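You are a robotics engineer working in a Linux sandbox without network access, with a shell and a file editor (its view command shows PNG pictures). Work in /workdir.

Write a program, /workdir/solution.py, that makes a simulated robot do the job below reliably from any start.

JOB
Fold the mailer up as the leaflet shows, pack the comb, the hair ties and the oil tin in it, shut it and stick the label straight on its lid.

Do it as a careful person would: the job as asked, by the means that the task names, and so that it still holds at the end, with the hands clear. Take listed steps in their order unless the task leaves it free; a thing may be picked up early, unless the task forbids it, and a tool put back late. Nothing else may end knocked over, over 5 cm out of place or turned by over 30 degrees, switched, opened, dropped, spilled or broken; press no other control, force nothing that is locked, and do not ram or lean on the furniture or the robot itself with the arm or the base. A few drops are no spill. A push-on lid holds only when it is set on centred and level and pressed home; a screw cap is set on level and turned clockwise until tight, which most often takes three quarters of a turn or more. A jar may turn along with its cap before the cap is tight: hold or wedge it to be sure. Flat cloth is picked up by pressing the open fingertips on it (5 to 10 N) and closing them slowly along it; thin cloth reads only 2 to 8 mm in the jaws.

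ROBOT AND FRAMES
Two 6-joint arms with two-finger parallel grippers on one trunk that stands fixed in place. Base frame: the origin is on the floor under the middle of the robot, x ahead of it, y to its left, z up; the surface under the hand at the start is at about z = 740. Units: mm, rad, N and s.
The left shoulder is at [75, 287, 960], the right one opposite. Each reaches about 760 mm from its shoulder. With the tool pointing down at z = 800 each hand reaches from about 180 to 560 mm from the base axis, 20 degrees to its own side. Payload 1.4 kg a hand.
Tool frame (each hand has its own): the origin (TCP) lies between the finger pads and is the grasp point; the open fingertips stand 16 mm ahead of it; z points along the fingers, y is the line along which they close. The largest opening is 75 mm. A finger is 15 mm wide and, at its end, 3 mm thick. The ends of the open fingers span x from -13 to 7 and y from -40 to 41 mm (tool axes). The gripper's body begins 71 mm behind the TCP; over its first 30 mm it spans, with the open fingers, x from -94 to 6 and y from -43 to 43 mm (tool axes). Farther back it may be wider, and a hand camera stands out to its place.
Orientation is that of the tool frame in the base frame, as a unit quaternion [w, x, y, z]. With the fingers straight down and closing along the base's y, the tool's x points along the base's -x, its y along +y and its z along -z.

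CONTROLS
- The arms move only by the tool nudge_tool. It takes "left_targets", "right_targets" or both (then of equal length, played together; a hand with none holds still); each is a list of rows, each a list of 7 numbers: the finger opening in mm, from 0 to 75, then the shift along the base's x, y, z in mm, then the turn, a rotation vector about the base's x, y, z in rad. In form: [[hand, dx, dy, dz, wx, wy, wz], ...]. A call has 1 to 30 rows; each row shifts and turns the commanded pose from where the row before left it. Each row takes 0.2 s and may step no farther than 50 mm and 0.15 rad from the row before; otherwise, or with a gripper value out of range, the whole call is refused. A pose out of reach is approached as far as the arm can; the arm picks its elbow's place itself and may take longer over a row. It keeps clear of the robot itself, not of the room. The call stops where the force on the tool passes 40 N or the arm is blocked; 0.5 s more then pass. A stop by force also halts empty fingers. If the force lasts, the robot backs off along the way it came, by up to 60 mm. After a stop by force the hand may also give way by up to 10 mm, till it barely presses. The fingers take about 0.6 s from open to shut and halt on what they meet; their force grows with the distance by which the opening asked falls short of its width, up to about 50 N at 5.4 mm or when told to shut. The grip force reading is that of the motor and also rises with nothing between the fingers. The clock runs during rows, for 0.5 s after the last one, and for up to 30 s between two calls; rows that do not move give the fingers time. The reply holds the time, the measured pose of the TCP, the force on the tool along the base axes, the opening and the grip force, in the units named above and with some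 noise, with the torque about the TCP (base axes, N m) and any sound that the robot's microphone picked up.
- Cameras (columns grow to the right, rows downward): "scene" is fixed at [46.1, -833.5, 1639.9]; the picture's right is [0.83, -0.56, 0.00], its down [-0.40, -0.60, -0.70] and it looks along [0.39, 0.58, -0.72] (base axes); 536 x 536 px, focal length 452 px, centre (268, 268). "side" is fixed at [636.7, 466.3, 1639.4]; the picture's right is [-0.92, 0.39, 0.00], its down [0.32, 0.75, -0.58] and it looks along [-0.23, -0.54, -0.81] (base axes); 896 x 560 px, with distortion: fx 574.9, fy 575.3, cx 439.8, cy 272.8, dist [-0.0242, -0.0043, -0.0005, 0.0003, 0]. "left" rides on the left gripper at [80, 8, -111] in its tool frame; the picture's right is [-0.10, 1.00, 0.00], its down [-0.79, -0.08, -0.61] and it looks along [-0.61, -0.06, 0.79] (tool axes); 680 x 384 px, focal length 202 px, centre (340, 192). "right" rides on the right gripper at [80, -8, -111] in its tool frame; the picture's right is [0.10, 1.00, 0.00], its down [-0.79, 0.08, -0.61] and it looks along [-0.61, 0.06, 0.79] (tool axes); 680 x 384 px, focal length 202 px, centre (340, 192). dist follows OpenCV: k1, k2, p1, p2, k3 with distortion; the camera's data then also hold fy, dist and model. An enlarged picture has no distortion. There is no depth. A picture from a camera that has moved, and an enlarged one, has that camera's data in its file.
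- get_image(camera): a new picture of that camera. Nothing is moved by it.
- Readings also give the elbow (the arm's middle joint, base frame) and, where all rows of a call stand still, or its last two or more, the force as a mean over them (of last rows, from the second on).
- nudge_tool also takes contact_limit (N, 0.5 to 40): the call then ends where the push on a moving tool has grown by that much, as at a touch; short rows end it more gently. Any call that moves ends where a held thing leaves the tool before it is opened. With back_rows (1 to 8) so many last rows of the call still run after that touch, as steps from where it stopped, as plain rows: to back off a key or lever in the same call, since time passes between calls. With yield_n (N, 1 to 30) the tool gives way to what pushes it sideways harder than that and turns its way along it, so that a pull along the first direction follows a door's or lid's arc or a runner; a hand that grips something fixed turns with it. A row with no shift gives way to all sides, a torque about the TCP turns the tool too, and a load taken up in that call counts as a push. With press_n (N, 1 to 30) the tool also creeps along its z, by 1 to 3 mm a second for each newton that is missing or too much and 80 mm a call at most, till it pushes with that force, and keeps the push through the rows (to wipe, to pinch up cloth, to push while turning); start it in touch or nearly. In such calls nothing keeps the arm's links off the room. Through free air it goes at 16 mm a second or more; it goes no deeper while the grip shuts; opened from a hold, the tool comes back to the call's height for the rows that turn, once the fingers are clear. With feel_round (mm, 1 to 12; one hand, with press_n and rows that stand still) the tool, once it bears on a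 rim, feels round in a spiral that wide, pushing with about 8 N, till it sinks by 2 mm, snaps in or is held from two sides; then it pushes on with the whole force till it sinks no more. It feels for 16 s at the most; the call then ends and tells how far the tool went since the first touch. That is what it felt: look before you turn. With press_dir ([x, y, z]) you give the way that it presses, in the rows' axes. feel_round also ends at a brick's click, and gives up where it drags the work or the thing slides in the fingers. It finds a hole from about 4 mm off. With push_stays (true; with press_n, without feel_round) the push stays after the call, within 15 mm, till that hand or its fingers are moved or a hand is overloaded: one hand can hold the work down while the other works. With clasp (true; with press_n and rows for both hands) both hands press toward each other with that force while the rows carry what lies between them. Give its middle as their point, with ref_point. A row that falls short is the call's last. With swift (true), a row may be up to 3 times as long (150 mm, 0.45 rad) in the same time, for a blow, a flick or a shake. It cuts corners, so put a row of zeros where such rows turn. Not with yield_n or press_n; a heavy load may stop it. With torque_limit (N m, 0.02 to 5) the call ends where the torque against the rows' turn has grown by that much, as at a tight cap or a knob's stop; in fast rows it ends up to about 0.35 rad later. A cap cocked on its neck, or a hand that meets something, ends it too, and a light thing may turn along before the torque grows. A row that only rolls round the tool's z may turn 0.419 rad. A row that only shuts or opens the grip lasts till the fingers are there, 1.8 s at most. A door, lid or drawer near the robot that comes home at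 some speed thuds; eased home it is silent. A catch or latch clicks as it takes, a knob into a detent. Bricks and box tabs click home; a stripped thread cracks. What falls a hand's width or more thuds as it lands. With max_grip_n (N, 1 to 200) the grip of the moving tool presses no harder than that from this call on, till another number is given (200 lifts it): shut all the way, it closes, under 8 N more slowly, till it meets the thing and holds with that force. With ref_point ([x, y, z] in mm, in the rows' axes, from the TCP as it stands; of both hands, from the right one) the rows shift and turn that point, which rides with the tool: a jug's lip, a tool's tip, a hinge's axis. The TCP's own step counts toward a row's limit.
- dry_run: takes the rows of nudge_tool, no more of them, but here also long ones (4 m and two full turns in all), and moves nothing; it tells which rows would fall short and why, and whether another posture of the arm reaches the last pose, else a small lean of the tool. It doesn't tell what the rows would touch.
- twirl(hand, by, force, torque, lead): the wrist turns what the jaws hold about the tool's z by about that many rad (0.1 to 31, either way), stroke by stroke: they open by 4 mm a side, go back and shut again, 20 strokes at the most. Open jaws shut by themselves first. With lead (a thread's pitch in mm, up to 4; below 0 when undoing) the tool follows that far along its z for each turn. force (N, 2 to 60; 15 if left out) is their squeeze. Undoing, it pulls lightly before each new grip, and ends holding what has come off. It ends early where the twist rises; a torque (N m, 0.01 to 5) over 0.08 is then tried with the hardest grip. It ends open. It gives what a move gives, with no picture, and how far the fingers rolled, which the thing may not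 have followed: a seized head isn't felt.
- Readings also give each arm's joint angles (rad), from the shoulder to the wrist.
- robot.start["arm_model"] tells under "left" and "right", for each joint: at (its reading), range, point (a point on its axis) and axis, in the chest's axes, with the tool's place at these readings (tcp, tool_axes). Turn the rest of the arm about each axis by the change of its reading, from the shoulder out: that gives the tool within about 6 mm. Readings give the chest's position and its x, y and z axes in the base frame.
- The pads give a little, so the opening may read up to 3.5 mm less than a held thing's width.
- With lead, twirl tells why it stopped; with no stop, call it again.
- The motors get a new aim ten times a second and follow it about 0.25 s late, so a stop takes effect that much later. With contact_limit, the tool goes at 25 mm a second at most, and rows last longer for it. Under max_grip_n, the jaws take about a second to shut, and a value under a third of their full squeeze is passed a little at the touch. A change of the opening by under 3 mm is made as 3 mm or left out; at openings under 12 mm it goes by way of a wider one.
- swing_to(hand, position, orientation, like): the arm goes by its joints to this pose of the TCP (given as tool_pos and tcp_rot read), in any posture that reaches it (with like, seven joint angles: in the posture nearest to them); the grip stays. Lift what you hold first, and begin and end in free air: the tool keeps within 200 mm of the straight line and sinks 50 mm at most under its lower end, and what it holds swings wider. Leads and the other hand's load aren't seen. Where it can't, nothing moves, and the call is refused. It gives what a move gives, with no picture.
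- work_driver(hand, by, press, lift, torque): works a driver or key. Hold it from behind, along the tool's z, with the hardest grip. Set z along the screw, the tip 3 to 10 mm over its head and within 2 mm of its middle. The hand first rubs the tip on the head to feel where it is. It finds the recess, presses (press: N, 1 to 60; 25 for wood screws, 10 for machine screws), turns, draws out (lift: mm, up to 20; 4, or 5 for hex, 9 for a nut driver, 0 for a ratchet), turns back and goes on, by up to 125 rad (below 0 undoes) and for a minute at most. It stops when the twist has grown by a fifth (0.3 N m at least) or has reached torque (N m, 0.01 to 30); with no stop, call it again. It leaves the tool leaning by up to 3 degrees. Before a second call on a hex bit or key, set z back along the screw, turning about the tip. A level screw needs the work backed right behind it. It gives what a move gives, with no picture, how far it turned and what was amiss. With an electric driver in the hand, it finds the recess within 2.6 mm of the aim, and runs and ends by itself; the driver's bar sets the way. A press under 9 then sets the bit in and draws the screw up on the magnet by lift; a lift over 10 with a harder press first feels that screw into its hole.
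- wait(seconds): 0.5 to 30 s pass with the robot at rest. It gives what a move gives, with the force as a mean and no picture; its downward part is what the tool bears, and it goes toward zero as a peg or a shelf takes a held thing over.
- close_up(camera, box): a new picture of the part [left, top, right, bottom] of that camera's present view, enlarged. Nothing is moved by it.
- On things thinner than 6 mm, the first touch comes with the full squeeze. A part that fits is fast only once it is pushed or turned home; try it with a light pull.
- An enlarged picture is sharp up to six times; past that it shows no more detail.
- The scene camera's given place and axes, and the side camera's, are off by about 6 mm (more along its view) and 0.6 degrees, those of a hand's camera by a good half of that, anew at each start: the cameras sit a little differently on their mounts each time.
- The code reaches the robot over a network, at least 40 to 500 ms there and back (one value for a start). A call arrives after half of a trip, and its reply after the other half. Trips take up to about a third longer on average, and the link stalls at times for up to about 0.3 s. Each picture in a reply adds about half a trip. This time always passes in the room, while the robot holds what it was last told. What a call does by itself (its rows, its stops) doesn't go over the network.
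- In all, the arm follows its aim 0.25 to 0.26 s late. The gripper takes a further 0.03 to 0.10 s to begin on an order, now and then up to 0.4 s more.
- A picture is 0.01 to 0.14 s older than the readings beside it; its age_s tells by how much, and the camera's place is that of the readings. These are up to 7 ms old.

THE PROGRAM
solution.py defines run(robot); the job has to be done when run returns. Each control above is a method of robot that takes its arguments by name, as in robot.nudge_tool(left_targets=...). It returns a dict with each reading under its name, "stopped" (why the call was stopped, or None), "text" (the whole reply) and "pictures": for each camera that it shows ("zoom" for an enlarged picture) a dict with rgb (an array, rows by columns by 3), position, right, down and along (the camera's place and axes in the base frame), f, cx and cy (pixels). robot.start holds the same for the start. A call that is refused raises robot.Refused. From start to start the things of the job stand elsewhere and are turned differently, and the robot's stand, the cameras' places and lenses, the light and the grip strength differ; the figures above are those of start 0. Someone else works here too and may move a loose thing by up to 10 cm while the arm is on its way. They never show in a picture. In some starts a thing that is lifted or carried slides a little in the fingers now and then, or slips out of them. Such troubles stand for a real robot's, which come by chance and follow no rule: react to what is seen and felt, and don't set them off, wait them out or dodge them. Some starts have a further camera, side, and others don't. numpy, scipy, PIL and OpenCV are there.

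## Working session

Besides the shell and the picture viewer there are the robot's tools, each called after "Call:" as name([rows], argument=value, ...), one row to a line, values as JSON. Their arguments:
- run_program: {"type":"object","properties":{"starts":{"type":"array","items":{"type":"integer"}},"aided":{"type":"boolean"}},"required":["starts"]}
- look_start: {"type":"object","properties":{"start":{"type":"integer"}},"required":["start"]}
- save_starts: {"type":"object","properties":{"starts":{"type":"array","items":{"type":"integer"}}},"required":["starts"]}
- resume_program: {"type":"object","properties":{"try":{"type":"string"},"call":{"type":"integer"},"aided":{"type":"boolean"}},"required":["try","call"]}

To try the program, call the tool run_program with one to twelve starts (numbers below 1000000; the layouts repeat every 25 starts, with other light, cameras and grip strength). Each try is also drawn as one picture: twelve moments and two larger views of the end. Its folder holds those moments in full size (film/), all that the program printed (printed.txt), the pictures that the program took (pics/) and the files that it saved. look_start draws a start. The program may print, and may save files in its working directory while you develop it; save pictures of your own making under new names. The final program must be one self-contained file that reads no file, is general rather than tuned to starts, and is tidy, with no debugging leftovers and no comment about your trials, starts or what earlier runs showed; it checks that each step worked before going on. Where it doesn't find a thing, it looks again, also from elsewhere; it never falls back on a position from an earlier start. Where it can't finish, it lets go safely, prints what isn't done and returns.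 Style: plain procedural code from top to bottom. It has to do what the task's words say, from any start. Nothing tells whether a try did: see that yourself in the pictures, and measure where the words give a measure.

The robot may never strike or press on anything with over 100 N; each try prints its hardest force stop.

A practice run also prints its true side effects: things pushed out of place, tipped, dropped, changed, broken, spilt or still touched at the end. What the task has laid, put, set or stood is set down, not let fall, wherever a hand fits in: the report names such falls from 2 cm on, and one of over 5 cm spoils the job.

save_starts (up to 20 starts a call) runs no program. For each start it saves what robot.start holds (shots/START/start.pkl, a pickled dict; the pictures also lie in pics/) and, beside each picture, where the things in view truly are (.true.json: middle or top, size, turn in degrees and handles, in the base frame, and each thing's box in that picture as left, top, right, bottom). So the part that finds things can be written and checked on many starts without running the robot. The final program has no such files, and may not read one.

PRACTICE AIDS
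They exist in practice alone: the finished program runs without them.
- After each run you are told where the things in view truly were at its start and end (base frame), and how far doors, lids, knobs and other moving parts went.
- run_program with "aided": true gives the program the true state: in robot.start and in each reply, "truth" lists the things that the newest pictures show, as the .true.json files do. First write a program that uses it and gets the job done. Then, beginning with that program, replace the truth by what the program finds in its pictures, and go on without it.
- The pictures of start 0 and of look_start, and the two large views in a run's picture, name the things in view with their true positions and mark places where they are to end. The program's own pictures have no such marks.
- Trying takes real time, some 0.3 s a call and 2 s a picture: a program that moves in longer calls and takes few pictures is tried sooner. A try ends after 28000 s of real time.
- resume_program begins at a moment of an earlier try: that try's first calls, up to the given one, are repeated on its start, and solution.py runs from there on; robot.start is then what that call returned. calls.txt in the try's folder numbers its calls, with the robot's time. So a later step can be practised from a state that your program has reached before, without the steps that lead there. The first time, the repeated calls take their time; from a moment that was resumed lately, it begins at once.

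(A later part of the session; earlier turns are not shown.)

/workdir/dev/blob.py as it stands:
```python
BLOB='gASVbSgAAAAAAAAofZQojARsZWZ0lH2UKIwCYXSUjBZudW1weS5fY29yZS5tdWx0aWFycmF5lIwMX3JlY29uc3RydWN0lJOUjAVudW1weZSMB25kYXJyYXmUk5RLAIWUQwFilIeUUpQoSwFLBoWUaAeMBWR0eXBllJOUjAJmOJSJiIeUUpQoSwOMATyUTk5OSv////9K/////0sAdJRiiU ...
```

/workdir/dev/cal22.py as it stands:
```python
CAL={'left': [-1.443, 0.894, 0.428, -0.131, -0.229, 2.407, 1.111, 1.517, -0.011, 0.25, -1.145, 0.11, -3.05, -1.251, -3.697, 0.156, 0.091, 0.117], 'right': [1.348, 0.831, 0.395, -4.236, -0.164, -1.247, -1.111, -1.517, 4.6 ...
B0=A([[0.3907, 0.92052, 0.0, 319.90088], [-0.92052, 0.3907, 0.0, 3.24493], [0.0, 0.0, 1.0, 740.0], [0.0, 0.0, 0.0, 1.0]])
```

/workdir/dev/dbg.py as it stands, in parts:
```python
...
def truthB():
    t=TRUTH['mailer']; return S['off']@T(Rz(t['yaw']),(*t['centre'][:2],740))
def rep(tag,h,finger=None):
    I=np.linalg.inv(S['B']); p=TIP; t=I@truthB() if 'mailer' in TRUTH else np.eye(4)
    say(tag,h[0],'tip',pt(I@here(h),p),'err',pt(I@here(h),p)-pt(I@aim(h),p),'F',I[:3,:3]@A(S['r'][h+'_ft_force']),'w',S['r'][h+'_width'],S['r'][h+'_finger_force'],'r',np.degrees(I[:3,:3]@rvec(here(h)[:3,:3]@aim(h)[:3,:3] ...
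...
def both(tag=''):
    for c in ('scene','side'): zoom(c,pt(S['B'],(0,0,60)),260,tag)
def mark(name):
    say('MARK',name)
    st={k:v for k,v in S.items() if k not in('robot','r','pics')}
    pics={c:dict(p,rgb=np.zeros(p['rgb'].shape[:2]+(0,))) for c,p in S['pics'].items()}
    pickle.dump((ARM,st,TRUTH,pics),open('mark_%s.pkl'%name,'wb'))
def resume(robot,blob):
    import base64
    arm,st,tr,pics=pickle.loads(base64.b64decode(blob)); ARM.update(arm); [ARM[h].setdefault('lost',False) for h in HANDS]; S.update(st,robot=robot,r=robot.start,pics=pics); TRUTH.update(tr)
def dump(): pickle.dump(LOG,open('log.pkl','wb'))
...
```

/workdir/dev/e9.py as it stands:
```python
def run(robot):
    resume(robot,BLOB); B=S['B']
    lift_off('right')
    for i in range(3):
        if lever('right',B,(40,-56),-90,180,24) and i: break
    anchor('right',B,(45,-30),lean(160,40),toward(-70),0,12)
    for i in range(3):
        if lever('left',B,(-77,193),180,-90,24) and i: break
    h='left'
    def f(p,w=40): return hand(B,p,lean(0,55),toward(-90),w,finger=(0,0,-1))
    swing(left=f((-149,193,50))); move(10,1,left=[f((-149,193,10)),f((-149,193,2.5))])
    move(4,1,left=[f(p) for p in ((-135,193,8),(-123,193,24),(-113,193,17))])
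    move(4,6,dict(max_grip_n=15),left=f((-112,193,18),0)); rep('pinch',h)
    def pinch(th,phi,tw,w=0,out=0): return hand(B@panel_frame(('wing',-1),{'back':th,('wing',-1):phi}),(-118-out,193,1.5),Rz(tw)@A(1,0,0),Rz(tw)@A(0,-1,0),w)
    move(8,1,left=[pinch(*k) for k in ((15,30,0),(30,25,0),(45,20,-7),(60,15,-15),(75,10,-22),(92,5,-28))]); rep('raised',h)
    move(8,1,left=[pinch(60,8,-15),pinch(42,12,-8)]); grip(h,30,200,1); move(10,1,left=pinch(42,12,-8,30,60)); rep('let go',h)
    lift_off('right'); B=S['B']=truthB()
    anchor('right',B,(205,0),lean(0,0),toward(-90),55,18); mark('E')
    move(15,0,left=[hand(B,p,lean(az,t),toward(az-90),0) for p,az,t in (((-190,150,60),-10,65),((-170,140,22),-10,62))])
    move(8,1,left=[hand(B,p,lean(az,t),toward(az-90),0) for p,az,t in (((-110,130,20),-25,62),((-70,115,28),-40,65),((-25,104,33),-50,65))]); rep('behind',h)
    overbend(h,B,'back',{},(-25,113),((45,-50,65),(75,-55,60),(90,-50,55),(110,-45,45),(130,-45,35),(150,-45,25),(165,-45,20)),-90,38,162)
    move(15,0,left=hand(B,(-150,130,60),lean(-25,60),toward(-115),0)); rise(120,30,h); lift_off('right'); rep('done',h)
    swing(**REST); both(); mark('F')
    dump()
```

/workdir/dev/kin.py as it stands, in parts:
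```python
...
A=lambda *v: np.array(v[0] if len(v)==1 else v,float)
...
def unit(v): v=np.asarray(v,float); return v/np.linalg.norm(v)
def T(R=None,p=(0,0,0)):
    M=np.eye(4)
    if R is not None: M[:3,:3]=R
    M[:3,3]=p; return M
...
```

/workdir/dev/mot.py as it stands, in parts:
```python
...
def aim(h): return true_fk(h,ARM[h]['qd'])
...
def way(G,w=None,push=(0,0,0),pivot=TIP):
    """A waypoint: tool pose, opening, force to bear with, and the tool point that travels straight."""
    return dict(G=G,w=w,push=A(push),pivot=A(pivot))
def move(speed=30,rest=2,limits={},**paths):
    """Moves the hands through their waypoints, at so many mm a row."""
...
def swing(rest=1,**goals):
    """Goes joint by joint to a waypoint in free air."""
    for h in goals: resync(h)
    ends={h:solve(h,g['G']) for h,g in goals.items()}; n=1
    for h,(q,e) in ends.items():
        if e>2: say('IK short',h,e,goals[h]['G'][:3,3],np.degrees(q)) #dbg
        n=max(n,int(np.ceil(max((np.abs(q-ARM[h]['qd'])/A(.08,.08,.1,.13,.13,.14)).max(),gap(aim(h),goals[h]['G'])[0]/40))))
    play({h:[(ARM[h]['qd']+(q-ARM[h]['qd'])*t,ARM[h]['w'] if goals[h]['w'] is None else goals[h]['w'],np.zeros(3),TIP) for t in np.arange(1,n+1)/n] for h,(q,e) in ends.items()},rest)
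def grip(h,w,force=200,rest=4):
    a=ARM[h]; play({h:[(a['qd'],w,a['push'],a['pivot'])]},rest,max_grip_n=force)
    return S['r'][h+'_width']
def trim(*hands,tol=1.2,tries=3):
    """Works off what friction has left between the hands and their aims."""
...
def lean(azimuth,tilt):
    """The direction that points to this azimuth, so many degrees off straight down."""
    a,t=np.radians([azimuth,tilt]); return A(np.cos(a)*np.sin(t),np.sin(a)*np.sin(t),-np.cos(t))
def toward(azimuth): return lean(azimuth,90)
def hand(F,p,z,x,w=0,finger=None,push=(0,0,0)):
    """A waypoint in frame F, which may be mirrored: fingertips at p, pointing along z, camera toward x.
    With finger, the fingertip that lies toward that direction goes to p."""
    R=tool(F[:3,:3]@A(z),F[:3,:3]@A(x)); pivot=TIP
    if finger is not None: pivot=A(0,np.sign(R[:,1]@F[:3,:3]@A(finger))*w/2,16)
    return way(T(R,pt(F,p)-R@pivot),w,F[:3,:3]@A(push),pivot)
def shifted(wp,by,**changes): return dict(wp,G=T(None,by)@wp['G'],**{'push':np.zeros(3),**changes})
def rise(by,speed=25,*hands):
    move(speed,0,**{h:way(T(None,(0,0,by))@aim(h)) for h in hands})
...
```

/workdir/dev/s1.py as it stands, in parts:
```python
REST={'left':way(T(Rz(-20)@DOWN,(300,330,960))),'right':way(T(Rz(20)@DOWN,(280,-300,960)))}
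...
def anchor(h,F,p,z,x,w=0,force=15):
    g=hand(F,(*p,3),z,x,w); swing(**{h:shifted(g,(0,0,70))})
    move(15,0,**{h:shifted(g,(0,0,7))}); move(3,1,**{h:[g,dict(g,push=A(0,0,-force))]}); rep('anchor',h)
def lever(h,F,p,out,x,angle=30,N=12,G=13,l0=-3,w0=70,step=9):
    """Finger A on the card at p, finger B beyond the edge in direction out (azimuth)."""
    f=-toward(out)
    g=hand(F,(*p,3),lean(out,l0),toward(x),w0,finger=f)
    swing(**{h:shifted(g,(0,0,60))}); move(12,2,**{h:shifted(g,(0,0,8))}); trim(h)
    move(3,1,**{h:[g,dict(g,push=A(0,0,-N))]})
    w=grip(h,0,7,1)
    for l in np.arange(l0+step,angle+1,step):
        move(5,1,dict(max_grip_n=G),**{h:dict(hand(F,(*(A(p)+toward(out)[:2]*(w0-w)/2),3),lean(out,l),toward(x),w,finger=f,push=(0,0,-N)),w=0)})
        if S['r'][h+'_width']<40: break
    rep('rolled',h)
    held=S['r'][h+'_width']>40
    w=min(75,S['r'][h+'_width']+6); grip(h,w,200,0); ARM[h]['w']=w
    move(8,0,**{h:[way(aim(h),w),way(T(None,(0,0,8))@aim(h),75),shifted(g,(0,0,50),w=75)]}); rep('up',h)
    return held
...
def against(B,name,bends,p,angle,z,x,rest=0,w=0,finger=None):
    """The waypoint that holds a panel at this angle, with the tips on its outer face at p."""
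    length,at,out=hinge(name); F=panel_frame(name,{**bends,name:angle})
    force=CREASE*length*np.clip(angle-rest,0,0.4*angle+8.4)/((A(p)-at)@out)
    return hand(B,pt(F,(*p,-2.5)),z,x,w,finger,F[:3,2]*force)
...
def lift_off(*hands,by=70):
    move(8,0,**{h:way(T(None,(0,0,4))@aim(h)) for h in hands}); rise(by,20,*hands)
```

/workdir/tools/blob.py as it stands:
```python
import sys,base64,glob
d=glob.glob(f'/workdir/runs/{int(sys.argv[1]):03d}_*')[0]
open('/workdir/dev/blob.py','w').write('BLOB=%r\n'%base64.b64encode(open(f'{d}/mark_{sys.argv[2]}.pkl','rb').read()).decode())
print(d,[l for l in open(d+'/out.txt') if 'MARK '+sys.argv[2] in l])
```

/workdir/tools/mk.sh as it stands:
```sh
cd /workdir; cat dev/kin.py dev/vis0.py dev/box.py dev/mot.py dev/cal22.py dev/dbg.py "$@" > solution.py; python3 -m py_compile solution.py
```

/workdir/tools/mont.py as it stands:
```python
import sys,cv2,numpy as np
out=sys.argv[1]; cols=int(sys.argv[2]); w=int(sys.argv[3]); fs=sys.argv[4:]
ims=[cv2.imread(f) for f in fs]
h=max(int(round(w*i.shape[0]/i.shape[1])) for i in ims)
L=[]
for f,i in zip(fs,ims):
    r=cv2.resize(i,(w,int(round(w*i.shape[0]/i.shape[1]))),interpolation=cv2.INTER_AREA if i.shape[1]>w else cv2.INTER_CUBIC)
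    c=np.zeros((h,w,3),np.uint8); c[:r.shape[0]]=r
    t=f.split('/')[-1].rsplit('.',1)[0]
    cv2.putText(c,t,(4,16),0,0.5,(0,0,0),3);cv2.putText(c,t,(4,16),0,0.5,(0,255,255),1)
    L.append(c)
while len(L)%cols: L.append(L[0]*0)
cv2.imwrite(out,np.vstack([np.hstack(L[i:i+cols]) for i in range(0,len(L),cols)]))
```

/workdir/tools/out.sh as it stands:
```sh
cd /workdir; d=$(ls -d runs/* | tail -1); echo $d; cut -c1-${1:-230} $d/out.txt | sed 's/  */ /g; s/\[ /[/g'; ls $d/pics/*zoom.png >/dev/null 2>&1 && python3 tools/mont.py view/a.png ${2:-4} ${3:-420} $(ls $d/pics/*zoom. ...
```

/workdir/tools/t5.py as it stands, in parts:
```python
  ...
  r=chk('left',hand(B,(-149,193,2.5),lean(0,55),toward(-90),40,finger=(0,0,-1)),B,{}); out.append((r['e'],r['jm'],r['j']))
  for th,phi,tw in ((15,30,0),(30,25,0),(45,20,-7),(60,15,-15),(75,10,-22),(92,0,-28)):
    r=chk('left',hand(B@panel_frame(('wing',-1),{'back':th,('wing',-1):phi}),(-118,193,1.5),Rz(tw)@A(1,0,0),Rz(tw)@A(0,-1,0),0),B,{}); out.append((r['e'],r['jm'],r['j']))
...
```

```bash
cd /workdir; python3 - <<'E'
s=open('dev/s1.py').read()
a=s.index('def lever('); b=s.index('CREASE=')
s=s[:a]+'''def look(tag=''):
    S['B']=truthB(); return S['B']
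def lever(h,F,edge,out,x,top,N=12,G=13):
    """One finger bears on the card, the other takes the edge by friction, and the hand rolls about the first."""
    f=-toward(out); p=A(edge)+67*f[:2]
    g=hand(F,(*p,3),lean(out,-5),toward(x),75,finger=f)
    swing(**{h:shifted(g,(0,0,50))}); move(12,2,**{h:shifted(g,(0,0,10))}); trim(h)
    move(3,1,**{h:[g,dict(g,push=A(0,0,-N))]}); rep('down',h)
    w=grip(h,0,7,1); rep('shut',h); p=p-f[:2]*(75-max(w,60))/2
    for l in np.linspace(-5,top,int(top/11)+2)[1:]:
        move(5,1,dict(max_grip_n=G),**{h:dict(hand(F,(*p,3),lean(out,l),toward(x),w,finger=f,push=(0,0,-N)),w=0)}); rep('rolled %d'%l,h)
        if S['r'][h+'_width']<40: break
    held=S['r'][h+'_width']>40
    w=min(75,S['r'][h+'_width']+8); grip(h,w,200,0)
    move(8,0,**{h:[way(aim(h),w),way(T(None,(0,0,8))@aim(h),75),shifted(g,(0,0,50),w=75)]}); rep('up',h)
    return held
'''+s[b:]
open('dev/s1.py','w').write(s)
s=open('dev/e9.py').read()
a=s.index('    lift_off(\'right\')\n'); b=s.index("    h='left'")
s=s[:a]+'''    lift_off('right'); swing(right=REST['right'])
    for i in range(3):
        if lever('left',look(),(0,-124),-90,180,42): break
    n=0
    for i in range(4):
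        n+=lever('left',look(),(-144,193),180,-90,24)
        if n==2: break
    anchor('right',look(),(45,-20),lean(160,40),toward(-70),0,12); B=look()
'''+s[b:]
s=s.replace('(92,5,-28)','(92,0,-28)').replace('pinch(60,8,-15),pinch(42,12,-8)','pinch(60,0,-15),pinch(42,5,-8)').replace('pinch(42,12,-8,30,60)','pinch(42,5,-8,30,60)')
open('dev/e9.py','w').write(s)
E
python3 tools/blob.py 23 B; tools/mk.sh dev/blob.py dev/s1.py dev/e9.py
```

```text
/workdir/runs/023_start22 ['38/94 MARK B\n']
```

Call:
resume_program(try="023", call=38, aided=true)

```text
refused: try: one of 018_start22, 019_start22, 020_start22, 021_start22, 022_start22, 023_start22, 024_start22, 025_start22, 026_start22, 027_start22, 028_start22, 029_start22
```

```bash
cd /workdir; tools/out.sh 170
```

```text
runs/029_start22
45/113 rolled r tip [43.4 -96.5 2.4] err [3.4 -5.6 -2.4] F [0.2 -1.5 10.6] w 6.7 0.0 r [-1.4 -0.5 -0.1] B [-1. 1. -0.] 
47/117 up r tip [41.3 -90.4 51.8] err [1.3 0.6 0.7] F [0.4 2.6 -0.3] w 74.9 0.0 r [-0.1 0.1 -0.1] B [-2. 6. -0.] 
54/133 rolled r tip [43.2 -90.7 15.8] err [3.2 -2.2 1.2] F [0.6 -5.4 14.2] w 56.9 15.2 r [-0.3 -0.8 -0.3] B [-1. 3. -0.] fw=26
56/138 up r tip [41.4 -95.3 52.3] err [1.4 -4.4 1.2] F [-0. 1.6 -1. ] w 74.5 0.1 r [-1. -0.1 0.1] B [-1. 3. -0.] fw=6
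59/145 anchor r tip [45.8 -31.5 3.5] err [0.8 -1.4 0.5] F [0.8 -3. 16. ] w 0.0 43.9 r [-0.4 -0.1 0.1] B [-1. 3. -0.] fw=6
68/168 rolled l tip [-99.6 193.9 5.4] err [9.5 0.9 -11.3] F [-1. -2.5 9.8] w 18.4 0.0 r [0.6 -1.6 0.6] B [-3. 5. -0.] fw=6 llw=3
70/173 up l tip [-114.9 192.1 50.9] err [-3. -0.9 -0.3] F [1.5 3. 0.1] w 74.5 0.0 r [-0.2 1.4 0.1] B [-3. 5. -0.] fw=6 llw=3
75/186 rolled l tip [-114.4 192.1 2.9] err [-2.5 -0.9 -2.8] F [-2.3 -1.2 11.6] w 29.0 0.0 r [-0.3 0.8 -0.1] B [-3. 5. -0.] fw=6
77/189 up l tip [-111.7 194.4 50.8] err [0.3 1.5 -0.3] F [1.8 3. -0.2] w 74.5 0.1 r [0.4 0.5 0. ] B [-3. 5. -0.] fw=6 llw=3
85/206 rolled l tip [-115.1 190.6 2.4] err [-3.2 -2.4 -3.3] F [-1.5 -2. 12.7] w 28.4 0.0 r [-0.8 1. -0.4] B [-3. 5. -0.] fw=6
87/210 up l tip [-112.5 194.5 51.2] err [-0.5 1.5 0. ] F [2.6 2.9 0.1] w 74.7 0.0 r [0.4 0.4 -0. ] B [-3. 5. -0.] fw=6 llw=3
91/221 pinch l tip [-111.6 196.3 16.6] err [0.4 3.3 -1.4] F [0.7 -1.2 1.3] w 0.0 43.7 r [0.5 0.1 -0.2] B [-1. 8. -2.] fw=6 llw=3
93/228 raised l tip [-118.7 52.8 135.4] err [-0.8 1.2 0.1] F [0.4 2.6 -0.2] w 0.0 43.6 r [-0.1 -0.2 0.1] B [-1. 8. -2.] fw=6 llw~3
96/236 let go l tip [-176.4 148.3 102.9] err [-0.4 2.4 -2.3] F [0.5 0.2 -2. ] w 30.1 0.2 r [-0.1 0.7 0.2] B [-1. 8. -2.] fw=6 llw=3
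101/246 anchor r tip [204.7 -1.1 -0.1] err [-0.3 -1.1 -3.1] F [0.6 -0.3 21.7] w 55.1 0.1 r [-0.3 -0. -0.1] B [0. 0. -0.] fw~6 llw=3
101/246 MARK E
103/254 behind l tip [-25.3 102.7 31.5] err [-0.3 -1.3 -1.5] F [-1.6 -4.5 1.5] w 0.0 43.6 r [-0.1 -0.1 -0.1] B [0. 0. -0.] fw~6 llw=3
104/256 to 74 l tip [-25.6 67.8 57.8] err [-0.6 -9.7 5.5] F [1.5 3.3 -1.3] w 0.0 43.7 r [-2.6 1. 0. ] B [0. 0. -0.] fw~6 llw=3
105/258 to 103 l tip [-32. 32. 56.] err [-7. -18.2 1. ] F [1.2 3.3 -2. ] w 0.0 43.7 r [-3.7 1.7 -0.9] B [0. 0. -0.] fw=6 llw~3
106/260 to 132 l tip [-35.8 9.1 38.6] err [-10.8 -16.2 -5.3] F [1.5 3.3 -1.5] w 0.0 43.4 r [-3.1 2.6 -1.1] B [0. 0. -0.] fw=6 llw~3
107/262 to 162 l tip [-37. 1.3 10.5] err [-12. -7.6 -11.5] F [-0.5 1. 1.8] w 0.0 43.5 r [-0.9 2.6 -1.1] B [0. 0. -0.] fw=6 llw~3
108/266 back l tip [-26.1 79.2 48.8] err [-1.1 1.3 -3.4] F [-1.6 -3.8 1.5] w 0.0 43.3 r [0.4 0.4 -0.1] B [0. 0. -0.] fw~6 llw=3
112/273 done l tip [-149.8 130.5 182.9] err [0.2 0.5 2.9] F [-0.2 -0.5 -1. ] w 0.0 43.6 r [0.6 0.3 -0.4] B [0. 0. -0.] fw~6 llw=3
115/277 MARK F
```

Call:
resume_program(try="023_start22", call=38, aided=true)

```text
start 22: the program ran to its end; ended at 278 s after 80 calls; force stops 0; side effects: none; picture: runs/030_start22/film.png
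truly, at the start (base frame, mm): mailer middle [313.0, -4.0, 741.0], turned -68.0 degrees; comb middle [619.0, 320.0, 748.0], turned 14.0 degrees; mailer inside top [317.0, -2.0, 743.0], turned -68.0 degrees; hair ties middle [435.0, 397.0, 748.0], turned 43.0 degrees; oil tin middle [360.0, 240.0, 749.0], turned -49.0 degrees; label middle [412.0, -304.0, 815.0], turned -96.0 degrees; mailer front wall middle [228.0, -37.0, 741.0], turned to 0.0 degrees (shut 90.0, open 0.0); mailer left inner wall middle [239.0, 184.0, 741.0], turned to 0.0 degrees (shut 90.0, open 0.0); mailer left back ear middle [352.0, 142.0, 741.0], turned to 0.0 degrees (shut 90.0, open 0.0); mailer left wall top middle [252.0, 152.0, 741.0], turned to 0.0 degrees (shut 90.0, open 0.0); mailer right front ear middle [274.0, -149.0, 741.0], turned to -0.0 degrees (shut 90.0, open 0.0); mailer left outer wall middle [265.0, 118.0, 741.0], turned to -0.0 degrees (shut 90.0, open 0.0); mailer left front ear middle [185.0, 76.0, 741.0], turned to -0.0 degrees (shut 90.0, open 0.0); mailer right outer wall middle [362.0, -125.0, 741.0], turned to -0.0 degrees (shut 90.0, open 0.0); mailer left lid wing middle [442.0, 167.0, 741.0], turned to 0.0 degrees (shut 90.0, open 0.0); mailer back wall middle [399.0, 30.0, 741.0], turned to -0.0 degrees (shut 90.0, open 0.0)
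truly, at the end (base frame, mm): mailer middle [328.0, 45.0, 742.0], turned -53.0 degrees; comb middle [432.0, 489.0, 748.0], turned 19.0 degrees; mailer inside top [331.0, 48.0, 743.0], turned -53.0 degrees; hair ties middle [304.0, 512.0, 748.0], turned 28.0 degrees; oil tin middle [224.0, 446.0, 749.0], turned -8.0 degrees; label middle [412.0, -304.0, 815.0], turned -96.0 degrees; mailer left lid wing middle [336.0, 191.0, 859.0], turned to 12.9 degrees (shut 90.0, open 0.0); mailer left back ear middle [310.0, 184.0, 771.0], turned to -0.9 degrees (shut 90.0, open 0.0); mailer tuck flap middle [429.0, 122.0, 939.0], turned to 0.3 degrees (shut 90.0, open 0.0); mailer lid middle [407.0, 106.0, 857.0], turned to 0.9 degrees (shut 90.0, open 0.0); label feeder middle [454.0, -308.0, 777.0], turned -96.0 degrees; mailer left inner wall middle [205.0, 206.0, 742.0], turned to -0.1 degrees (shut 90.0, open 0.0); mailer left wall top middle [227.0, 178.0, 742.0], turned to 0.1 degrees (shut 90.0, open 0.0); mailer left outer wall middle [248.0, 150.0, 741.0], turned to 0.0 degrees (shut 90.0, open 0.0); mailer right front ear middle [331.0, -105.0, 751.0], turned to 0.7 degrees (shut 90.0, open 0.0); mailer back wall middle [384.0, 88.0, 772.0], turned to 70.4 degrees (shut 90.0, open 0.0)
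truly, parts that move: mailer front wall turns from 90 (shut) to 0 (open) degrees: 0 at the start, 0 to 44.6 on the way, 16.6 at the end; mailer left inner wall turns from 90 (shut) to 0 (open) degrees: 0 at the start, -0.1 to 0 on the way, -0.1 at the end; mailer left back ear turns from 90 (shut) to 0 (open) degrees: 0 at the start, -7.9 to 0.2 on the way, -0.9 at the end; mailer left wall top turns from 90 (shut) to 0 (open) degrees: 0 at the start, 0 to 0.2 on the way, 0.1 at the end; mailer right front ear turns from 90 (shut) to 0 (open) degrees: -0 at the start, -0 to 0.7 on the way, 0.7 at the end; mailer left outer wall turns from 90 (shut) to 0 (open) degrees: -0 at the start, -0.4 to 0.1 on the way, 0 at the end; mailer left front ear turns from 90 (shut) to 0 (open) degrees: -0 at the start, -0 to -0 on the way, 0 at the end; mailer right outer wall turns from 90 (shut) to 0 (open) degrees: -0 at the start, -0 to 1.4 on the way, 0 at the end
```

```bash
cd /workdir; tools/out.sh 170
```

```text
runs/030_start22
47/110 down l tip [0.5 -96.8 -0.1] err [0.6 -2.5 0.2] F [-0.1 3.3 15.1] w 74.2 0.0 r [-2.2 0.1 0.7] B [0. 0. -0.] 
48/116 shut l tip [-0.4 -99.7 -0.5] err [-0.3 -5.3 -0.2] F [1.9 0.2 17.1] w 55.3 5.9 r [-2.7 0.2 0.7] B [0. -5. -0.] 
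49/118 rolled 6 l tip [-0.2 -93. 3.8] err [-0.2 -1. -2.5] F [-2.1 0.7 3.7] w 29.2 0.0 r [-0.2 -0.3 -0.1] B [-0. -6. -0.] 
51/122 up l tip [-0.8 -95.4 48.6] err [-0.8 -1. -1.2] F [-0.7 0.2 -2.1] w 75.1 0.0 r [-0.5 -0. -0.3] B [-1. 1. -0.] 
57/131 down l tip [-0.5 -97.5 0.5] err [-0.4 -3.2 0.8] F [-0.5 2.7 16. ] w 74.5 0.0 r [-1.7 0.1 0.4] B [-0. -0. -0.] 
58/137 shut l tip [-1. -101.4 -0.3] err [-1. -7.1 -0.1] F [-0.1 -0.1 16.5] w 47.5 4.9 r [-2.3 0.3 0.3] B [0. -5. -0.] 
59/139 rolled 6 l tip [-1.1 -97.2 6. ] err [-1.1 -9.1 0.2] F [-1.9 -3.2 10.1] w 46.6 11.1 r [-1. 0.2 0.4] B [0. -5. -0.] fw=10
60/141 rolled 18 l tip [-1. -94.9 11.5] err [-1. -7.9 0.9] F [-3.2 -4.4 13.4] w 46.4 10.8 r [-0.4 0.8 0.1] B [0. -5. -0.] fw=22
61/144 rolled 30 l tip [-0.8 -91.7 17.4] err [-0.9 -6.7 2.4] F [-1.6 -3.8 14.1] w 46.4 10.7 r [-0.3 0.9 -0.1] B [0. -5. -0.] fw=33
62/146 rolled 42 l tip [-1.2 -87. 21.8] err [-1.3 -4.9 2.8] F [-1.4 -3.5 15. ] w 46.4 10.5 r [0.1 0.9 -0.2] B [0. -5. -0.] fw=45
64/151 up l tip [-0.2 -98. 50.9] err [-0.2 -3.6 1.1] F [-1. 0.5 -1.6] w 74.9 0.0 r [-0.9 -0. -0.7] B [1. -2. -0.] fw=17
68/160 down l tip [-118. 193. -0.1] err [-3.7 -0. 0.2] F [1.7 1.1 17. ] w 74.5 0.1 r [0.5 1.7 0.1] B [0. 0. -0.] fw~17
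69/166 shut l tip [-121.9 192.5 -0.9] err [-7.6 -0.5 -0.6] F [0.5 1.6 18.2] w 56.2 9.7 r [0.4 2.6 0.3] B [-3. 1. -0.] fw~17
70/168 rolled 4 l tip [-121. 191.7 3.5] err [-8.4 -1.3 -1.9] F [-3.1 -2.2 13.4] w 55.8 8.4 r [-1. 1.4 0.2] B [-3. 1. -0.] fw~17 llw=9
71/170 rolled 14 l tip [-119.9 192.5 8.8] err [-8.2 -0.5 -1.2] F [-4.2 -2. 13.4] w 52.4 10.6 r [-0.7 1.5 0. ] B [-3. 1. -0.] fw~17 llw=18
72/172 rolled 24 l tip [-117.6 192.8 13.3] err [-7.4 -0.1 -1.2] F [-4.5 -1.7 13.3] w 52.4 11.5 r [-0.7 1.3 0.3] B [-3. 1. -0.] fw~17 llw=28
73/174 TEXT ["left hand out of reach, approached as far as the arm can: row 1 (row 1: the arm can't take that pose from this posture; short by 0.0 mm and 0.052 rad)"]
75/178 up l tip [-119.1 192.5 49.8] err [-4.7 -0.5 0.1] F [1.6 2.8 -0.9] w 74.9 0.0 r [-1.3 2.9 -1.7] B [2. -2. -1.] fw~17 llw=9
79/184 down l tip [-116.6 193.3 0.2] err [-2.2 0.3 0.4] F [1.8 1.2 16.6] w 74.5 0.0 r [0.5 1.6 0.2] B [0. 0. 0.] fw~17 llw=9
80/190 shut l tip [-121.1 193.4 -0.5] err [-6.8 0.4 -0.3] F [0.3 2.7 17.8] w 55.3 8.1 r [0.7 2.6 0.2] B [-3. 1. 0.] fw~17 llw=9
81/192 rolled 4 l tip [-119.8 192.6 3.7] err [-7.7 -0.3 -1.6] F [-3.8 -0.4 12.4] w 53.6 7.8 r [-0.6 1.6 0.3] B [-3. 1. 0.] fw~17 llw=17
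82/194 rolled 14 l tip [-119. 193.1 8.8] err [-7.7 0.2 -1.1] F [-3.1 -1.5 12.9] w 52.6 11.0 r [-0.2 1.6 0.2] B [-3. 1. 0.] fw~17 llw=27
83/196 rolled 24 l tip [-116.3 193. 13.2] err [-6.4 0.1 -1.1] F [-4.7 -1.2 13. ] w 52.2 9.5 r [-0.2 1.6 0.1] B [-3. 1. 0.] fw~17 llw=37
84/198 TEXT ["left hand out of reach, approached as far as the arm can: row 1 (row 1: the arm can't take that pose from this posture; short by 0.0 mm and 0.052 rad)"]
86/202 up l tip [-117.4 192.1 49.9] err [-3.1 -0.9 0.1] F [1.6 2.9 -0.7] w 75.1 0.0 r [-1. 3.5 -1.5] B [-1. -2. -1.] fw~17 llw=15
89/209 anchor r tip [44.9 -21.8 2.9] err [-0.1 -1.8 -0.1] F [1.8 -0.1 15.2] w 0.0 38.4 r [-0.6 -0.1 -0.2] B [0. 0. -0.] fw=17 llw=15
94/221 pinch l tip [-111.6 193.3 16.3] err [0.4 0.3 -1.7] F [0.1 -2. 1.6] w 2.5 18.8 r [0. 0.2 -0.1] B [0. 0. -0.] fw=17 llw=35
96/229 raised l tip [-119.5 56.3 134.2] err [-1.4 1.9 -1.1] F [1.6 3. -2.9] w 2.5 18.5 r [-0.6 0.3 0.7] B [-3. -3. 2.] bw=83 fw=17 lid=8
99/236 let go l tip [-177.8 154.4 94.3] err [-0.2 1.1 -2.8] F [1.5 -1.9 0.9] w 29.5 0.0 r [-0.5 0.8 -0.1] B [-2. -2. 2.] bw=35 fw=17 llw=8
104/246 anchor r tip [204.1 -1.1 0.3] err [-0.9 -1.1 -2.7] F [0.2 -0.8 20.7] w 54.7 0.0 r [-0.1 0.1 0.1] B [-0. 0. -0.] bw~35 fw~17 llw=8
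104/246 MARK E
106/254 behind l tip [-24.8 105.1 30.3] err [0.2 1.1 -2.7] F [-1. -4.1 0. ] w 0.0 42.5 r [0.3 -0.1 0.1] B [-0. 0. -0.] bw=45 fw~17 llw=13 row=1
107/256 to 74 l tip [-23.9 79.7 52.2] err [1.2 2.2 -0.2] F [1. 4.7 -2.3] w 0.0 42.7 r [0.1 -0.6 0.4] B [0. -1. -0.] bw=65 fw~17 llw=13
108/258 to 103 l tip [-27.4 49. 53.1] err [-2.4 -1.3 -1.9] F [0.8 5.4 -0.4] w 0.0 43.1 r [-0.2 -0.1 -0.2] B [-0. -11. 2.] bw=91 fw~17 llw=13
109/260 to 132 l tip [-26.6 21. 43. ] err [-1.6 -4.3 -0.8] F [1.8 3.6 0.9] w 0.0 43.0 r [-0.8 -0. -0.3] B [-0. -11. 2.] bw=126 fw~17 llw=13
110/262 to 162 l tip [-26.2 10.7 31.7] err [-1.2 1.8 9.7] F [-4.7 4.6 15.4] w 0.0 42.8 r [-1.5 -0.3 0.9] B [-0. -11. 2.] bw=141 fw~17 lbe=-8 llw=13 rbe=-8
111/266 back l tip [-25.5 78.4 49.4] err [-0.5 0.5 -2.9] F [-0.9 -3.4 1.6] w 0.0 42.8 r [0.3 0.7 0. ] B [-0. -11. 2.] bw=70 fw~17 llw=13
115/273 done l tip [-150.2 129.9 181.4] err [-0.2 -0.1 1.4] F [-0.1 -0.6 -0.6] w 0.0 43.4 r [0.4 0.8 -0.3] B [-0. -11. 2.] bw~70 fw~17 llw=13
118/277 MARK F
```

```bash
cd /workdir
cat > dev/e10.py <<'E'
def run(robot):
    resume(robot,BLOB); B=S['B']; h='left'
    move(15,0,left=[hand(B,p,lean(az,t),toward(az-90),0) for p,az,t in (((-190,150,60),-10,65),((-170,140,22),-10,62))])
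    move(8,1,left=[hand(B,p,lean(az,t),toward(az-90),0) for p,az,t in (((-110,130,20),-25,62),((-70,115,28),-40,65),((-15,104,33),-50,65))]); rep('behind',h)
    plan=A(((45,-50,65),(75,-55,60),(90,-50,55),(110,-45,45),(130,-45,35),(150,-45,25),(165,-45,20)))
    def at(a,rest,extra=0,down=0):
        az,tilt=(np.interp(a,plan[:,0],plan[:,i]) for i in (1,2))
        g=against(B,'back',{},(-15,116),a,lean(az,tilt),toward(az-90),rest); n=unit(g['push']) if a>rest else 0
        return dict(g,push=g['push']+extra*n-A(0,0,down))
    for a in (70,90,110,135):
        move(6,1,left=[at(a-10,38),at(a,38)]); rep('to %d'%a,h)
    B=look()
    for F in (5,10,15,20,25):
        move(6,4,left=at(140+F*0.3,38,F)); rep('F %d'%F,h)
    move(10,1,left=[at(a,76) for a in np.linspace(140,60,7)]); rep('back',h)
    move(15,0,left=hand(B,(-150,130,60),lean(-25,60),toward(-115),0)); rise(120,30,h); lift_off('right'); rep('done',h)
    swing(**REST); both(); mark('F')
    dump()
E
python3 tools/blob.py 30 E; tools/mk.sh dev/blob.py dev/s1.py dev/e10.py
```

```text
/workdir/runs/030_start22 ['104/246 MARK E\n']
```

Call:
resume_program(try="030_start22", call=104, aided=true)

```text
start 22: the program ran to its end; ended at 288 s after 19 calls; force stops 0; side effects: none; picture: runs/031_start22/film.png
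truly, at the start (base frame, mm): mailer middle [313.0, -4.0, 741.0], turned -68.0 degrees; comb middle [619.0, 320.0, 748.0], turned 14.0 degrees; mailer inside top [317.0, -2.0, 743.0], turned -68.0 degrees; hair ties middle [435.0, 397.0, 748.0], turned 43.0 degrees; oil tin middle [360.0, 240.0, 749.0], turned -49.0 degrees; label middle [412.0, -304.0, 815.0], turned -96.0 degrees; mailer front wall middle [228.0, -37.0, 741.0], turned to 0.0 degrees (shut 90.0, open 0.0); mailer left inner wall middle [239.0, 184.0, 741.0], turned to 0.0 degrees (shut 90.0, open 0.0); mailer left back ear middle [352.0, 142.0, 741.0], turned to 0.0 degrees (shut 90.0, open 0.0); mailer left wall top middle [252.0, 152.0, 741.0], turned to 0.0 degrees (shut 90.0, open 0.0); mailer right front ear middle [274.0, -149.0, 741.0], turned to -0.0 degrees (shut 90.0, open 0.0); mailer left outer wall middle [265.0, 118.0, 741.0], turned to -0.0 degrees (shut 90.0, open 0.0); mailer left front ear middle [185.0, 76.0, 741.0], turned to -0.0 degrees (shut 90.0, open 0.0); mailer right outer wall middle [362.0, -125.0, 741.0], turned to -0.0 degrees (shut 90.0, open 0.0); mailer left lid wing middle [442.0, 167.0, 741.0], turned to 0.0 degrees (shut 90.0, open 0.0); mailer back wall middle [399.0, 30.0, 741.0], turned to -0.0 degrees (shut 90.0, open 0.0)
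truly, at the end (base frame, mm): mailer middle [313.0, 35.0, 742.0], turned -48.0 degrees; comb middle [432.0, 489.0, 748.0], turned 19.0 degrees; mailer inside top [316.0, 37.0, 743.0], turned -48.0 degrees; hair ties middle [304.0, 512.0, 748.0], turned 28.0 degrees; oil tin middle [224.0, 446.0, 749.0], turned -8.0 degrees; label middle [412.0, -304.0, 815.0], turned -96.0 degrees; mailer left lid wing middle [284.0, 157.0, 865.0], turned to 12.8 degrees (shut 90.0, open 0.0); mailer left back ear middle [282.0, 169.0, 772.0], turned to -12.7 degrees (shut 90.0, open 0.0); mailer tuck flap middle [365.0, 81.0, 950.0], turned to 0.3 degrees (shut 90.0, open 0.0); label feeder middle [454.0, -308.0, 777.0], turned -96.0 degrees; mailer lid middle [362.0, 78.0, 864.0], turned to 0.7 degrees (shut 90.0, open 0.0); mailer left inner wall middle [178.0, 185.0, 742.0], turned to -0.1 degrees (shut 90.0, open 0.0); mailer right front ear middle [328.0, -115.0, 751.0], turned to 0.7 degrees (shut 90.0, open 0.0); mailer left wall top middle [201.0, 159.0, 742.0], turned to -0.1 degrees (shut 90.0, open 0.0); mailer left outer wall middle [225.0, 132.0, 742.0], turned to 0.4 degrees (shut 90.0, open 0.0); mailer back wall middle [358.0, 75.0, 774.0], turned to 86.6 degrees (shut 90.0, open 0.0)
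truly, parts that move: mailer front wall turns from 90 (shut) to 0 (open) degrees: 0 at the start, 0 to 44.6 on the way, 16.6 at the end; mailer left inner wall turns from 90 (shut) to 0 (open) degrees: 0 at the start, -0.1 to 0 on the way, -0.1 at the end; mailer left back ear turns from 90 (shut) to 0 (open) degrees: 0 at the start, -30 to 0.2 on the way, -12.7 at the end; mailer left wall top turns from 90 (shut) to 0 (open) degrees: 0 at the start, -0.1 to 0.2 on the way, -0.1 at the end; mailer right front ear turns from 90 (shut) to 0 (open) degrees: -0 at the start, -0 to 0.7 on the way, 0.7 at the end; mailer left outer wall turns from 90 (shut) to 0 (open) degrees: -0 at the start, -0.4 to 0.7 on the way, 0.4 at the end; mailer left front ear turns from 90 (shut) to 0 (open) degrees: -0 at the start, -0 to -0 on the way, 0 at the end; mailer right outer wall turns from 90 (shut) to 0 (open) degrees: -0 at the start, -0 to 0.7 on the way, 0 at the end
```

```bash
cd /workdir; tools/out.sh 190 2 600
```

```text
runs/031_start22
106/254 behind l tip [-15.9 105.2 30.2] err [-0.9 1.2 -2.8] F [-0.8 -3.4 0.1] w 0.0 42.2 r [0.1 0.3 0.3] B [-0. 0. -0.] bw=46 fw~17 llw=13
107/256 to 70 l tip [-13.2 84.4 54.5] err [1.8 2.2 0.9] F [1.5 5.7 -2.6] w 0.0 43.0 r [0.2 -0.8 0.1] B [1. -1. -0.] bw=61 fw~17 llw=13 riw=2 rwt=1
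108/258 to 90 l tip [-18.4 62.9 56.7] err [-3.4 -0.1 -1.8] F [1.4 6.2 -1.9] w 0.0 42.5 r [-0.2 0.1 -0.2] B [-0. -7. 2.] bw=79 fw~17 llw=13 riw=1
109/260 to 110 l tip [-17.2 40.7 55.1] err [-2.2 -2.6 -1.3] F [1.2 5.3 -0.4] w 0.0 43.3 r [-0.6 0.2 -0.1] B [-1. -8. 2.] bw=104 fw~17 llw=13
110/262 to 135 l tip [-16.2 17.5 42.6] err [-1.2 -4. -2. ] F [2.9 3.5 0. ] w 0.0 42.9 r [-0.8 0.1 -0.4] B [-1. -8. 2.] bw=132 fw~17 llw=13
111/264 F 5 l tip [-16. 19. 37.4] err [-0.9 2.1 -2.7] F [2.1 6.7 2.9] w 0.0 42.8 r [1. -0.1 -0.1] B [0. 0. -0.] bw=139 fw~17 lbe=-5 llw=13 rbe=-5
112/266 F 10 l tip [-16.7 15.9 35.4] err [-1.7 0. -3.6] F [1.1 6.9 5.9] w 0.0 42.8 r [1.1 0.3 -0.4] B [1. -1. -0.] bw=142 fw~17 lbe=-11 llw=13 lid=1 rbe=-11
113/268 F 15 l tip [-18.1 7.9 32.8] err [-3.1 -7. -5.1] F [2.8 7.6 7.8] w 0.0 42.9 r [0.3 0.9 -0.9] B [0. -6. 1.] bw=144 fw~17 lbe=-16 llw=13 rbe=-16
114/270 F 20 l tip [-18.1 4.8 30.4] err [-3.1 -9.2 -6.3] F [2.4 8.6 12.2] w 0.0 43.4 r [-0.7 1.2 -1.1] B [0. -6. 1.] bw=147 fw=17 lbe=-24 llw=13 rbe=-24
115/272 F 25 l tip [-22.3 -12.2 26.9] err [-7.3 -25.3 -8.7] F [4.6 7.3 13.4] w 0.0 42.8 r [-3.9 2.4 -1.6] B [-1. -21. 5.] bw=149 fw=17 lbe=-30 llw=12 rbe=-30
116/276 back l tip [-16.9 91.7 46.2] err [-1.8 0.7 -2.6] F [-1.1 -3. 1.6] w 0.0 43.0 r [0.3 0.6 -0.3] B [-1. -21. 5.] bw=87 fw~17 lbe=-13 llw=13 rbe=-13
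120/284 done l tip [-149.9 130. 180.2] err [0.1 -0. 0.2] F [-1.2 0.4 -0.4] w 0.0 42.9 r [0. 0.1 -0. ] B [-1. -21. 5.] bw~87 fw~17 lbe=-13 llw=13 rbe=-13
123/288 MARK F
```

```bash
cd /workdir; cut -c1-200 runs/019_start22/out.txt | sed 's/  */ /g; s/\[ /[/g' | tail -32; cat dev/e7.py | head -40
```

```text
6 down right tip [85.4 84.8 1.9] aim [86.1 85.9 -14. ] F [0.1 -2.3 9.1] dq [0.1 -1.8 -0.2 2.2 0. -0. ] w 70.0 0.1 {}
14 shut right tip [86.2 85.4 1.8] aim [86.1 85.9 -14. ] F [0.6 -2.3 10.7] dq [0. -1.8 -0.3 2.2 0.1 -0.1] w 57.8 4.5 {'right lid wing': 0.1}
17 lift right tip [93.4 86.7 3. ] aim [92.1 86. -14. ] F [2.1 -5.2 6.9] dq [0.2 -1.6 -0.6 2.1 0.8 -0.3] w 45.9 5.2 {'right back ear': 28.3, 'right outer wall': 0.2, 'right lid wing': 0.1}
19 unload right tip [93.9 87.2 5.5] aim [92. 86. 3.] F [-0. 0.2 -1.2] dq [0.1 0.2 -0.8 0.7 0.8 0.2] w 29.0 0.0 {'right back ear': 8.5, 'right outer wall': 0.1, 'right lid wing': 0.1}
21 open right tip [95.2 88.1 9.2] aim [92. 86. 3.] F [0.9 -0.7 -1.2] dq [0.1 -0.1 -1.1 1.1 1.3 0.1] w 75.1 0.0 {'right back ear': 8.5, 'right outer wall': 0.1, 'right lid wing': 0.1, 'right fro
24 up right tip [97.3 87.1 61.9] aim [92. 86. 60.] F [0. 0. -1.6] dq [-0.2 -0.2 0.2 -0. 1.3 -0.1] w 75.1 0.1 {'right back ear': 8.5, 'right outer wall': 0.1, 'right lid wing': 0.1, 'right front
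34 wait right tip [96.8 88.9 64.1] aim [92. 86. 60.] F [0.7 0.2 -0.6] dq [-0.2 -0.4 -0.1 -0. 1.3 -0.1] w 75.1 0.0 {'right back ear': 8.5, 'right outer wall': 0.1, 'right lid wing': 0.1, 'right fro
46 under right tip [144.3 86. 2.2] aim [140. 86. 2.] F [3.4 4.1 -0.2] dq [-0.4 0.2 -0.7 0.7 0.4 -0.2] w 0.0 0.1 {'right back ear': 8.5, 'left front ear': 0.1, 'right lid wing': 0.1}
48 bend right tip [138.7 86. 19. ] aim [131.1 86. 18.9] F [4.4 3.9 -0.7] dq [-0.7 -0. -0.3 0.4 0.7 -0.3] w 0.0 0.2 {'right back ear': 26.1, 'left front ear': 0.1, 'right lid wing': 0.1}
51 free right tip [143.7 87.2 3.3] aim [134.9 86. 5.5] F [0.1 -5.9 1.5] dq [-0.7 0.1 -0.4 0. 1.1 -0.4] w 0.0 0.0 {'right back ear': 10.9, 'left front ear': 0.1, 'right lid wing': 0.1}
53 bend right tip [133. 86.5 27.8] aim [125.3 86. 27.7] F [2.7 3.4 0.1] dq [-0.6 -0.5 0.3 -0.2 1.2 -0.2] w 0.0 0.0 {'right back ear': 38.1, 'left front ear': 0.1, 'right lid wing': 0.1}
56 free right tip [139.5 87.3 2.6] aim [134.9 86. 5.5] F [-0.8 -4.4 1. ] dq [-0.2 0.3 -0.6 -0. 1.1 -0. ] w 0.0 0.0 {'right back ear': 16.7, 'right lid wing': 0.1, 'left front ear': 0.1}
59 bend right tip [122. 85.9 30.9] aim [117.5 85.9 34.7] F [2.7 5.1 -1.6] dq [-0.2 0.2 -0.3 -0. 1.4 0.2] w 0.0 0.0 {'right back ear': 50.7, 'left front ear': 0.1, 'right lid wing': 0.1}
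62 free right tip [137. 85.6 5.4] aim [134.4 86. 8.9] F [-2.2 -3.6 0.5] dq [0. 0.4 -0.5 0.2 1.2 0. ] w 0.0 0.1 {'right back ear': 23.9, 'right lid wing': 0.1, 'left front ear': 0.1}
65 bend right tip [113.5 86.9 37.2] aim [108.2 85.9 39.4] F [2.9 4.2 -0.6] dq [-0.4 -0. -0. -0.3 1. 0.1] w 0.0 0.0 {'right back ear': 63.3, 'left front ear': 0.1, 'right lid wing': 0.1, 'fr
68 free right tip [132.2 84.8 17.1] aim [131.2 86. 18.9] F [-2.6 -4.8 1.4] dq [0.1 -0.2 0.5 -0.4 0.8 0.5] w 0.0 0.0 {'right back ear': 36.4, 'left front ear': 0.1, 'right lid wing': 0.1}
71 bend right tip [103. 87.1 40. ] aim [97.9 85.9 41.6] F [3.9 4.6 -0.9] dq [-0.4 0.1 -0.4 0.1 1. 0.1] w 0.0 0.0 {'right back ear': 77.2, 'left front ear': 0.1, 'right lid wing': 0.1, 'front
75 free right tip [127. 85.6 25.5] aim [125.5 86. 27.6] F [-1.8 -4.9 0.3] dq [-0. 0.2 -0.2 0. 0.7 0.2] w 0.0 0.0 {'right back ear': 45.5, 'left front ear': 0.1, 'right lid wing': 0.1}
78 bend right tip [92.7 87. 39.5] aim [87.5 85.9 41. ] F [2.6 4.1 -1.4] dq [-0.4 0.4 -0.9 0.7 1. -0.1] w 0.0 0.1 {'right back ear': 92.4, 'left front ear': 0.1, 'right lid wing': 0.1, 'front wa
81 free right tip [118.5 86.9 33.5] aim [117.7 86. 34.6] F [-1.7 -5.3 0.6] dq [0.1 0.7 -1.4 0.9 0.8 0.2] w 0.0 0.0 {'right back ear': 58.6, 'left front ear': 0.1, 'right lid wing': 0.1}
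84 bend right tip [81.2 87.3 38.5] aim [77.5 85.9 37.7] F [2.6 3.7 -1.2] dq [-0.2 0.1 -0.8 0.7 0.9 0.1] w 0.0 0.2 {'right back ear': 109.3, 'left front ear': 0.1, 'right lid wing': 0.1, 'front w
87 free right tip [110.1 86.7 37.3] aim [108.3 86.1 39.3] F [-1.8 -4.3 0.6] dq [-0. 0.2 -0.4 -0. 0.7 0.2] w 0.0 0.1 {'right back ear': 71.4, 'left front ear': 0.1, 'right lid wing': 0.1, 'fr
90 bend right tip [70.6 87.4 34.8] aim [68.8 85.9 32. ] F [1.5 2.1 0.7] dq [-0.2 -0.3 -0.3 0.4 0.3 0.2] w 0.0 0.0 {'right back ear': 123.9, 'left front ear': 0.1, 'right lid wing': 0.1, 'front wall
93 free right tip [98.7 86.4 40.1] aim [98.1 86.1 41.4] F [-0.6 -5.2 1.2] dq [-0. 0.2 -0.2 -0. 0.3 0.3] w 0.0 0.1 {'right back ear': 87.9, 'left front ear': 0.1, 'right lid wing': 0.1, 'front wa
97 bend right tip [61.7 86.8 27. ] aim [61.8 85.9 24.1] F [-0.6 -0.8 2.2] dq [-0.1 0.1 -0.7 0.8 -0.2 0.3] w 0.0 0.0 {'right back ear': 140.9, 'left front ear': 0.1, 'right lid wing': 0.1, 'front w
100 free right tip [87.3 87.6 40.6] aim [87.6 86.1 40.9] F [-0.5 -3.5 0.9] dq [0.2 0.4 -0.9 0.4 0.4 0.3] w 0.0 0.1 {'right back ear': 103.9, 'left front ear': 0.1, 'right lid wing': 0.1, 'front 
103 bend right tip [55.9 86.5 18. ] aim [57.1 85.9 14.8] F [-0.1 -0.3 1.8] dq [0.1 -0.2 -0.3 0.5 -0.2 0.6] w 0.0 0.0 {'right back ear': 157.6, 'left front ear': 0.1, 'right lid wing': 0.1, 'front 
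106 free right tip [78.2 87.6 39.3] aim [77.6 86.1 37.6] F [-0.6 -0.3 -1.5] dq [-0. 0.4 -1.2 1. 0.1 0.1] w 0.0 0.1 {'right back ear': 116.4, 'left front ear': 0.1, 'right lid wing': 0.1, 'front 
109 free right tip [165.7 86.6 20.5] aim [165. 86. 20.] F [-1.8 -4.2 0.7] dq [-0.1 -0.1 0.1 -0.2 -0.1 0.6] w 0.0 0.1 {'right back ear': 86.0, 'left front ear': 0.1, 'front wall': 0.1}
130 wait right tip [165.9 87.4 20. ] aim [165. 86. 20.] F [-1.4 -3.3 0.5] dq [-0.1 0.1 -0.3 -0.2 -0.1 0.6] w 0.0 0.1 {'right back ear': 85.9, 'left front ear': 0.1, 'front wall': 0.1}
150 wait right tip [167.1 87.4 19.3] aim [165. 86. 20.] F [-1.4 -2.3 0.8] dq [-0.2 0.3 -0.5 -0.1 0. 0.6] w 0.0 0.2 {'right back ear': 85.9, 'left front ear': 0.1, 'front wall': 0.1}
171 wait right tip [167.2 87.8 18.9] aim [165. 86. 20.] F [-0.8 -2.9 0. ] dq [-0.2 0.4 -0.7 -0.1 0. 0.4] w 0.0 0.0 {'right back ear': 85.9, 'left front ear': 0.1, 'front wall': 0.1}
def run(robot):
    setup(robot); S['B']=B0
    for h in HANDS: ARM[h]['cal']=A(CAL[h]); ARM[h]['w']=0
    def dry(h,G):
        c=ARM[h]['cmd']; d=G[:3,3]-c[:3,3]; v=rvec(G[:3,:3]@c[:3,:3].T); n=30
        r=robot.dry_run(**{h+'_targets':[[0,*(d/n),*(v/n)]]*n}); say(d/n,r['text'][:500],[k for k in r if k!='text'])
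    move(left=T(DOWN,(350,100,850)),right=T(DOWN,(350,-200,850)),rest=4)
    dry('right',T(DOWN,(350,100,850)))
    move(left=T(Rz(-90)@DOWN,(350,100,850)),right=T(Rz(90)@DOWN,(350,-200,850)),rest=4)
    dry('right',T(Rz(90)@DOWN,(350,100,850)))
    move(left=T(Rx(-30)@DOWN,(350,100,850)),right=T(Rx(30)@DOWN,(350,-200,850)),rest=4)
    dry('right',T(Rx(30)@DOWN,(350,100,850)))
    move(left=T(DOWN,(350,100,850)),right=T(DOWN,(350,-200,850)),rest=4)
    dry('right',T(DOWN,(50,-200,850)))
    dry('right',T(DOWN,(350,-200,550)))
    move(right=T(DOWN,(350,60,850)),speed=20); rep('near','right')
    move(right=T(DOWN,(350,-200,850)),speed=20); rep('back','right')
    move(right=T(DOWN,(350,-120,770)),speed=20); rep('low','right')
    move(right=T(DOWN,(350,-120,725)),speed=8); rep('press','right')
    move(right=T(DOWN,(350,-120,725)),speed=8); rep('press','right')
    move(right=T(DOWN,(350,-120,800)),speed=8); rep('up','right')
    dump()
```

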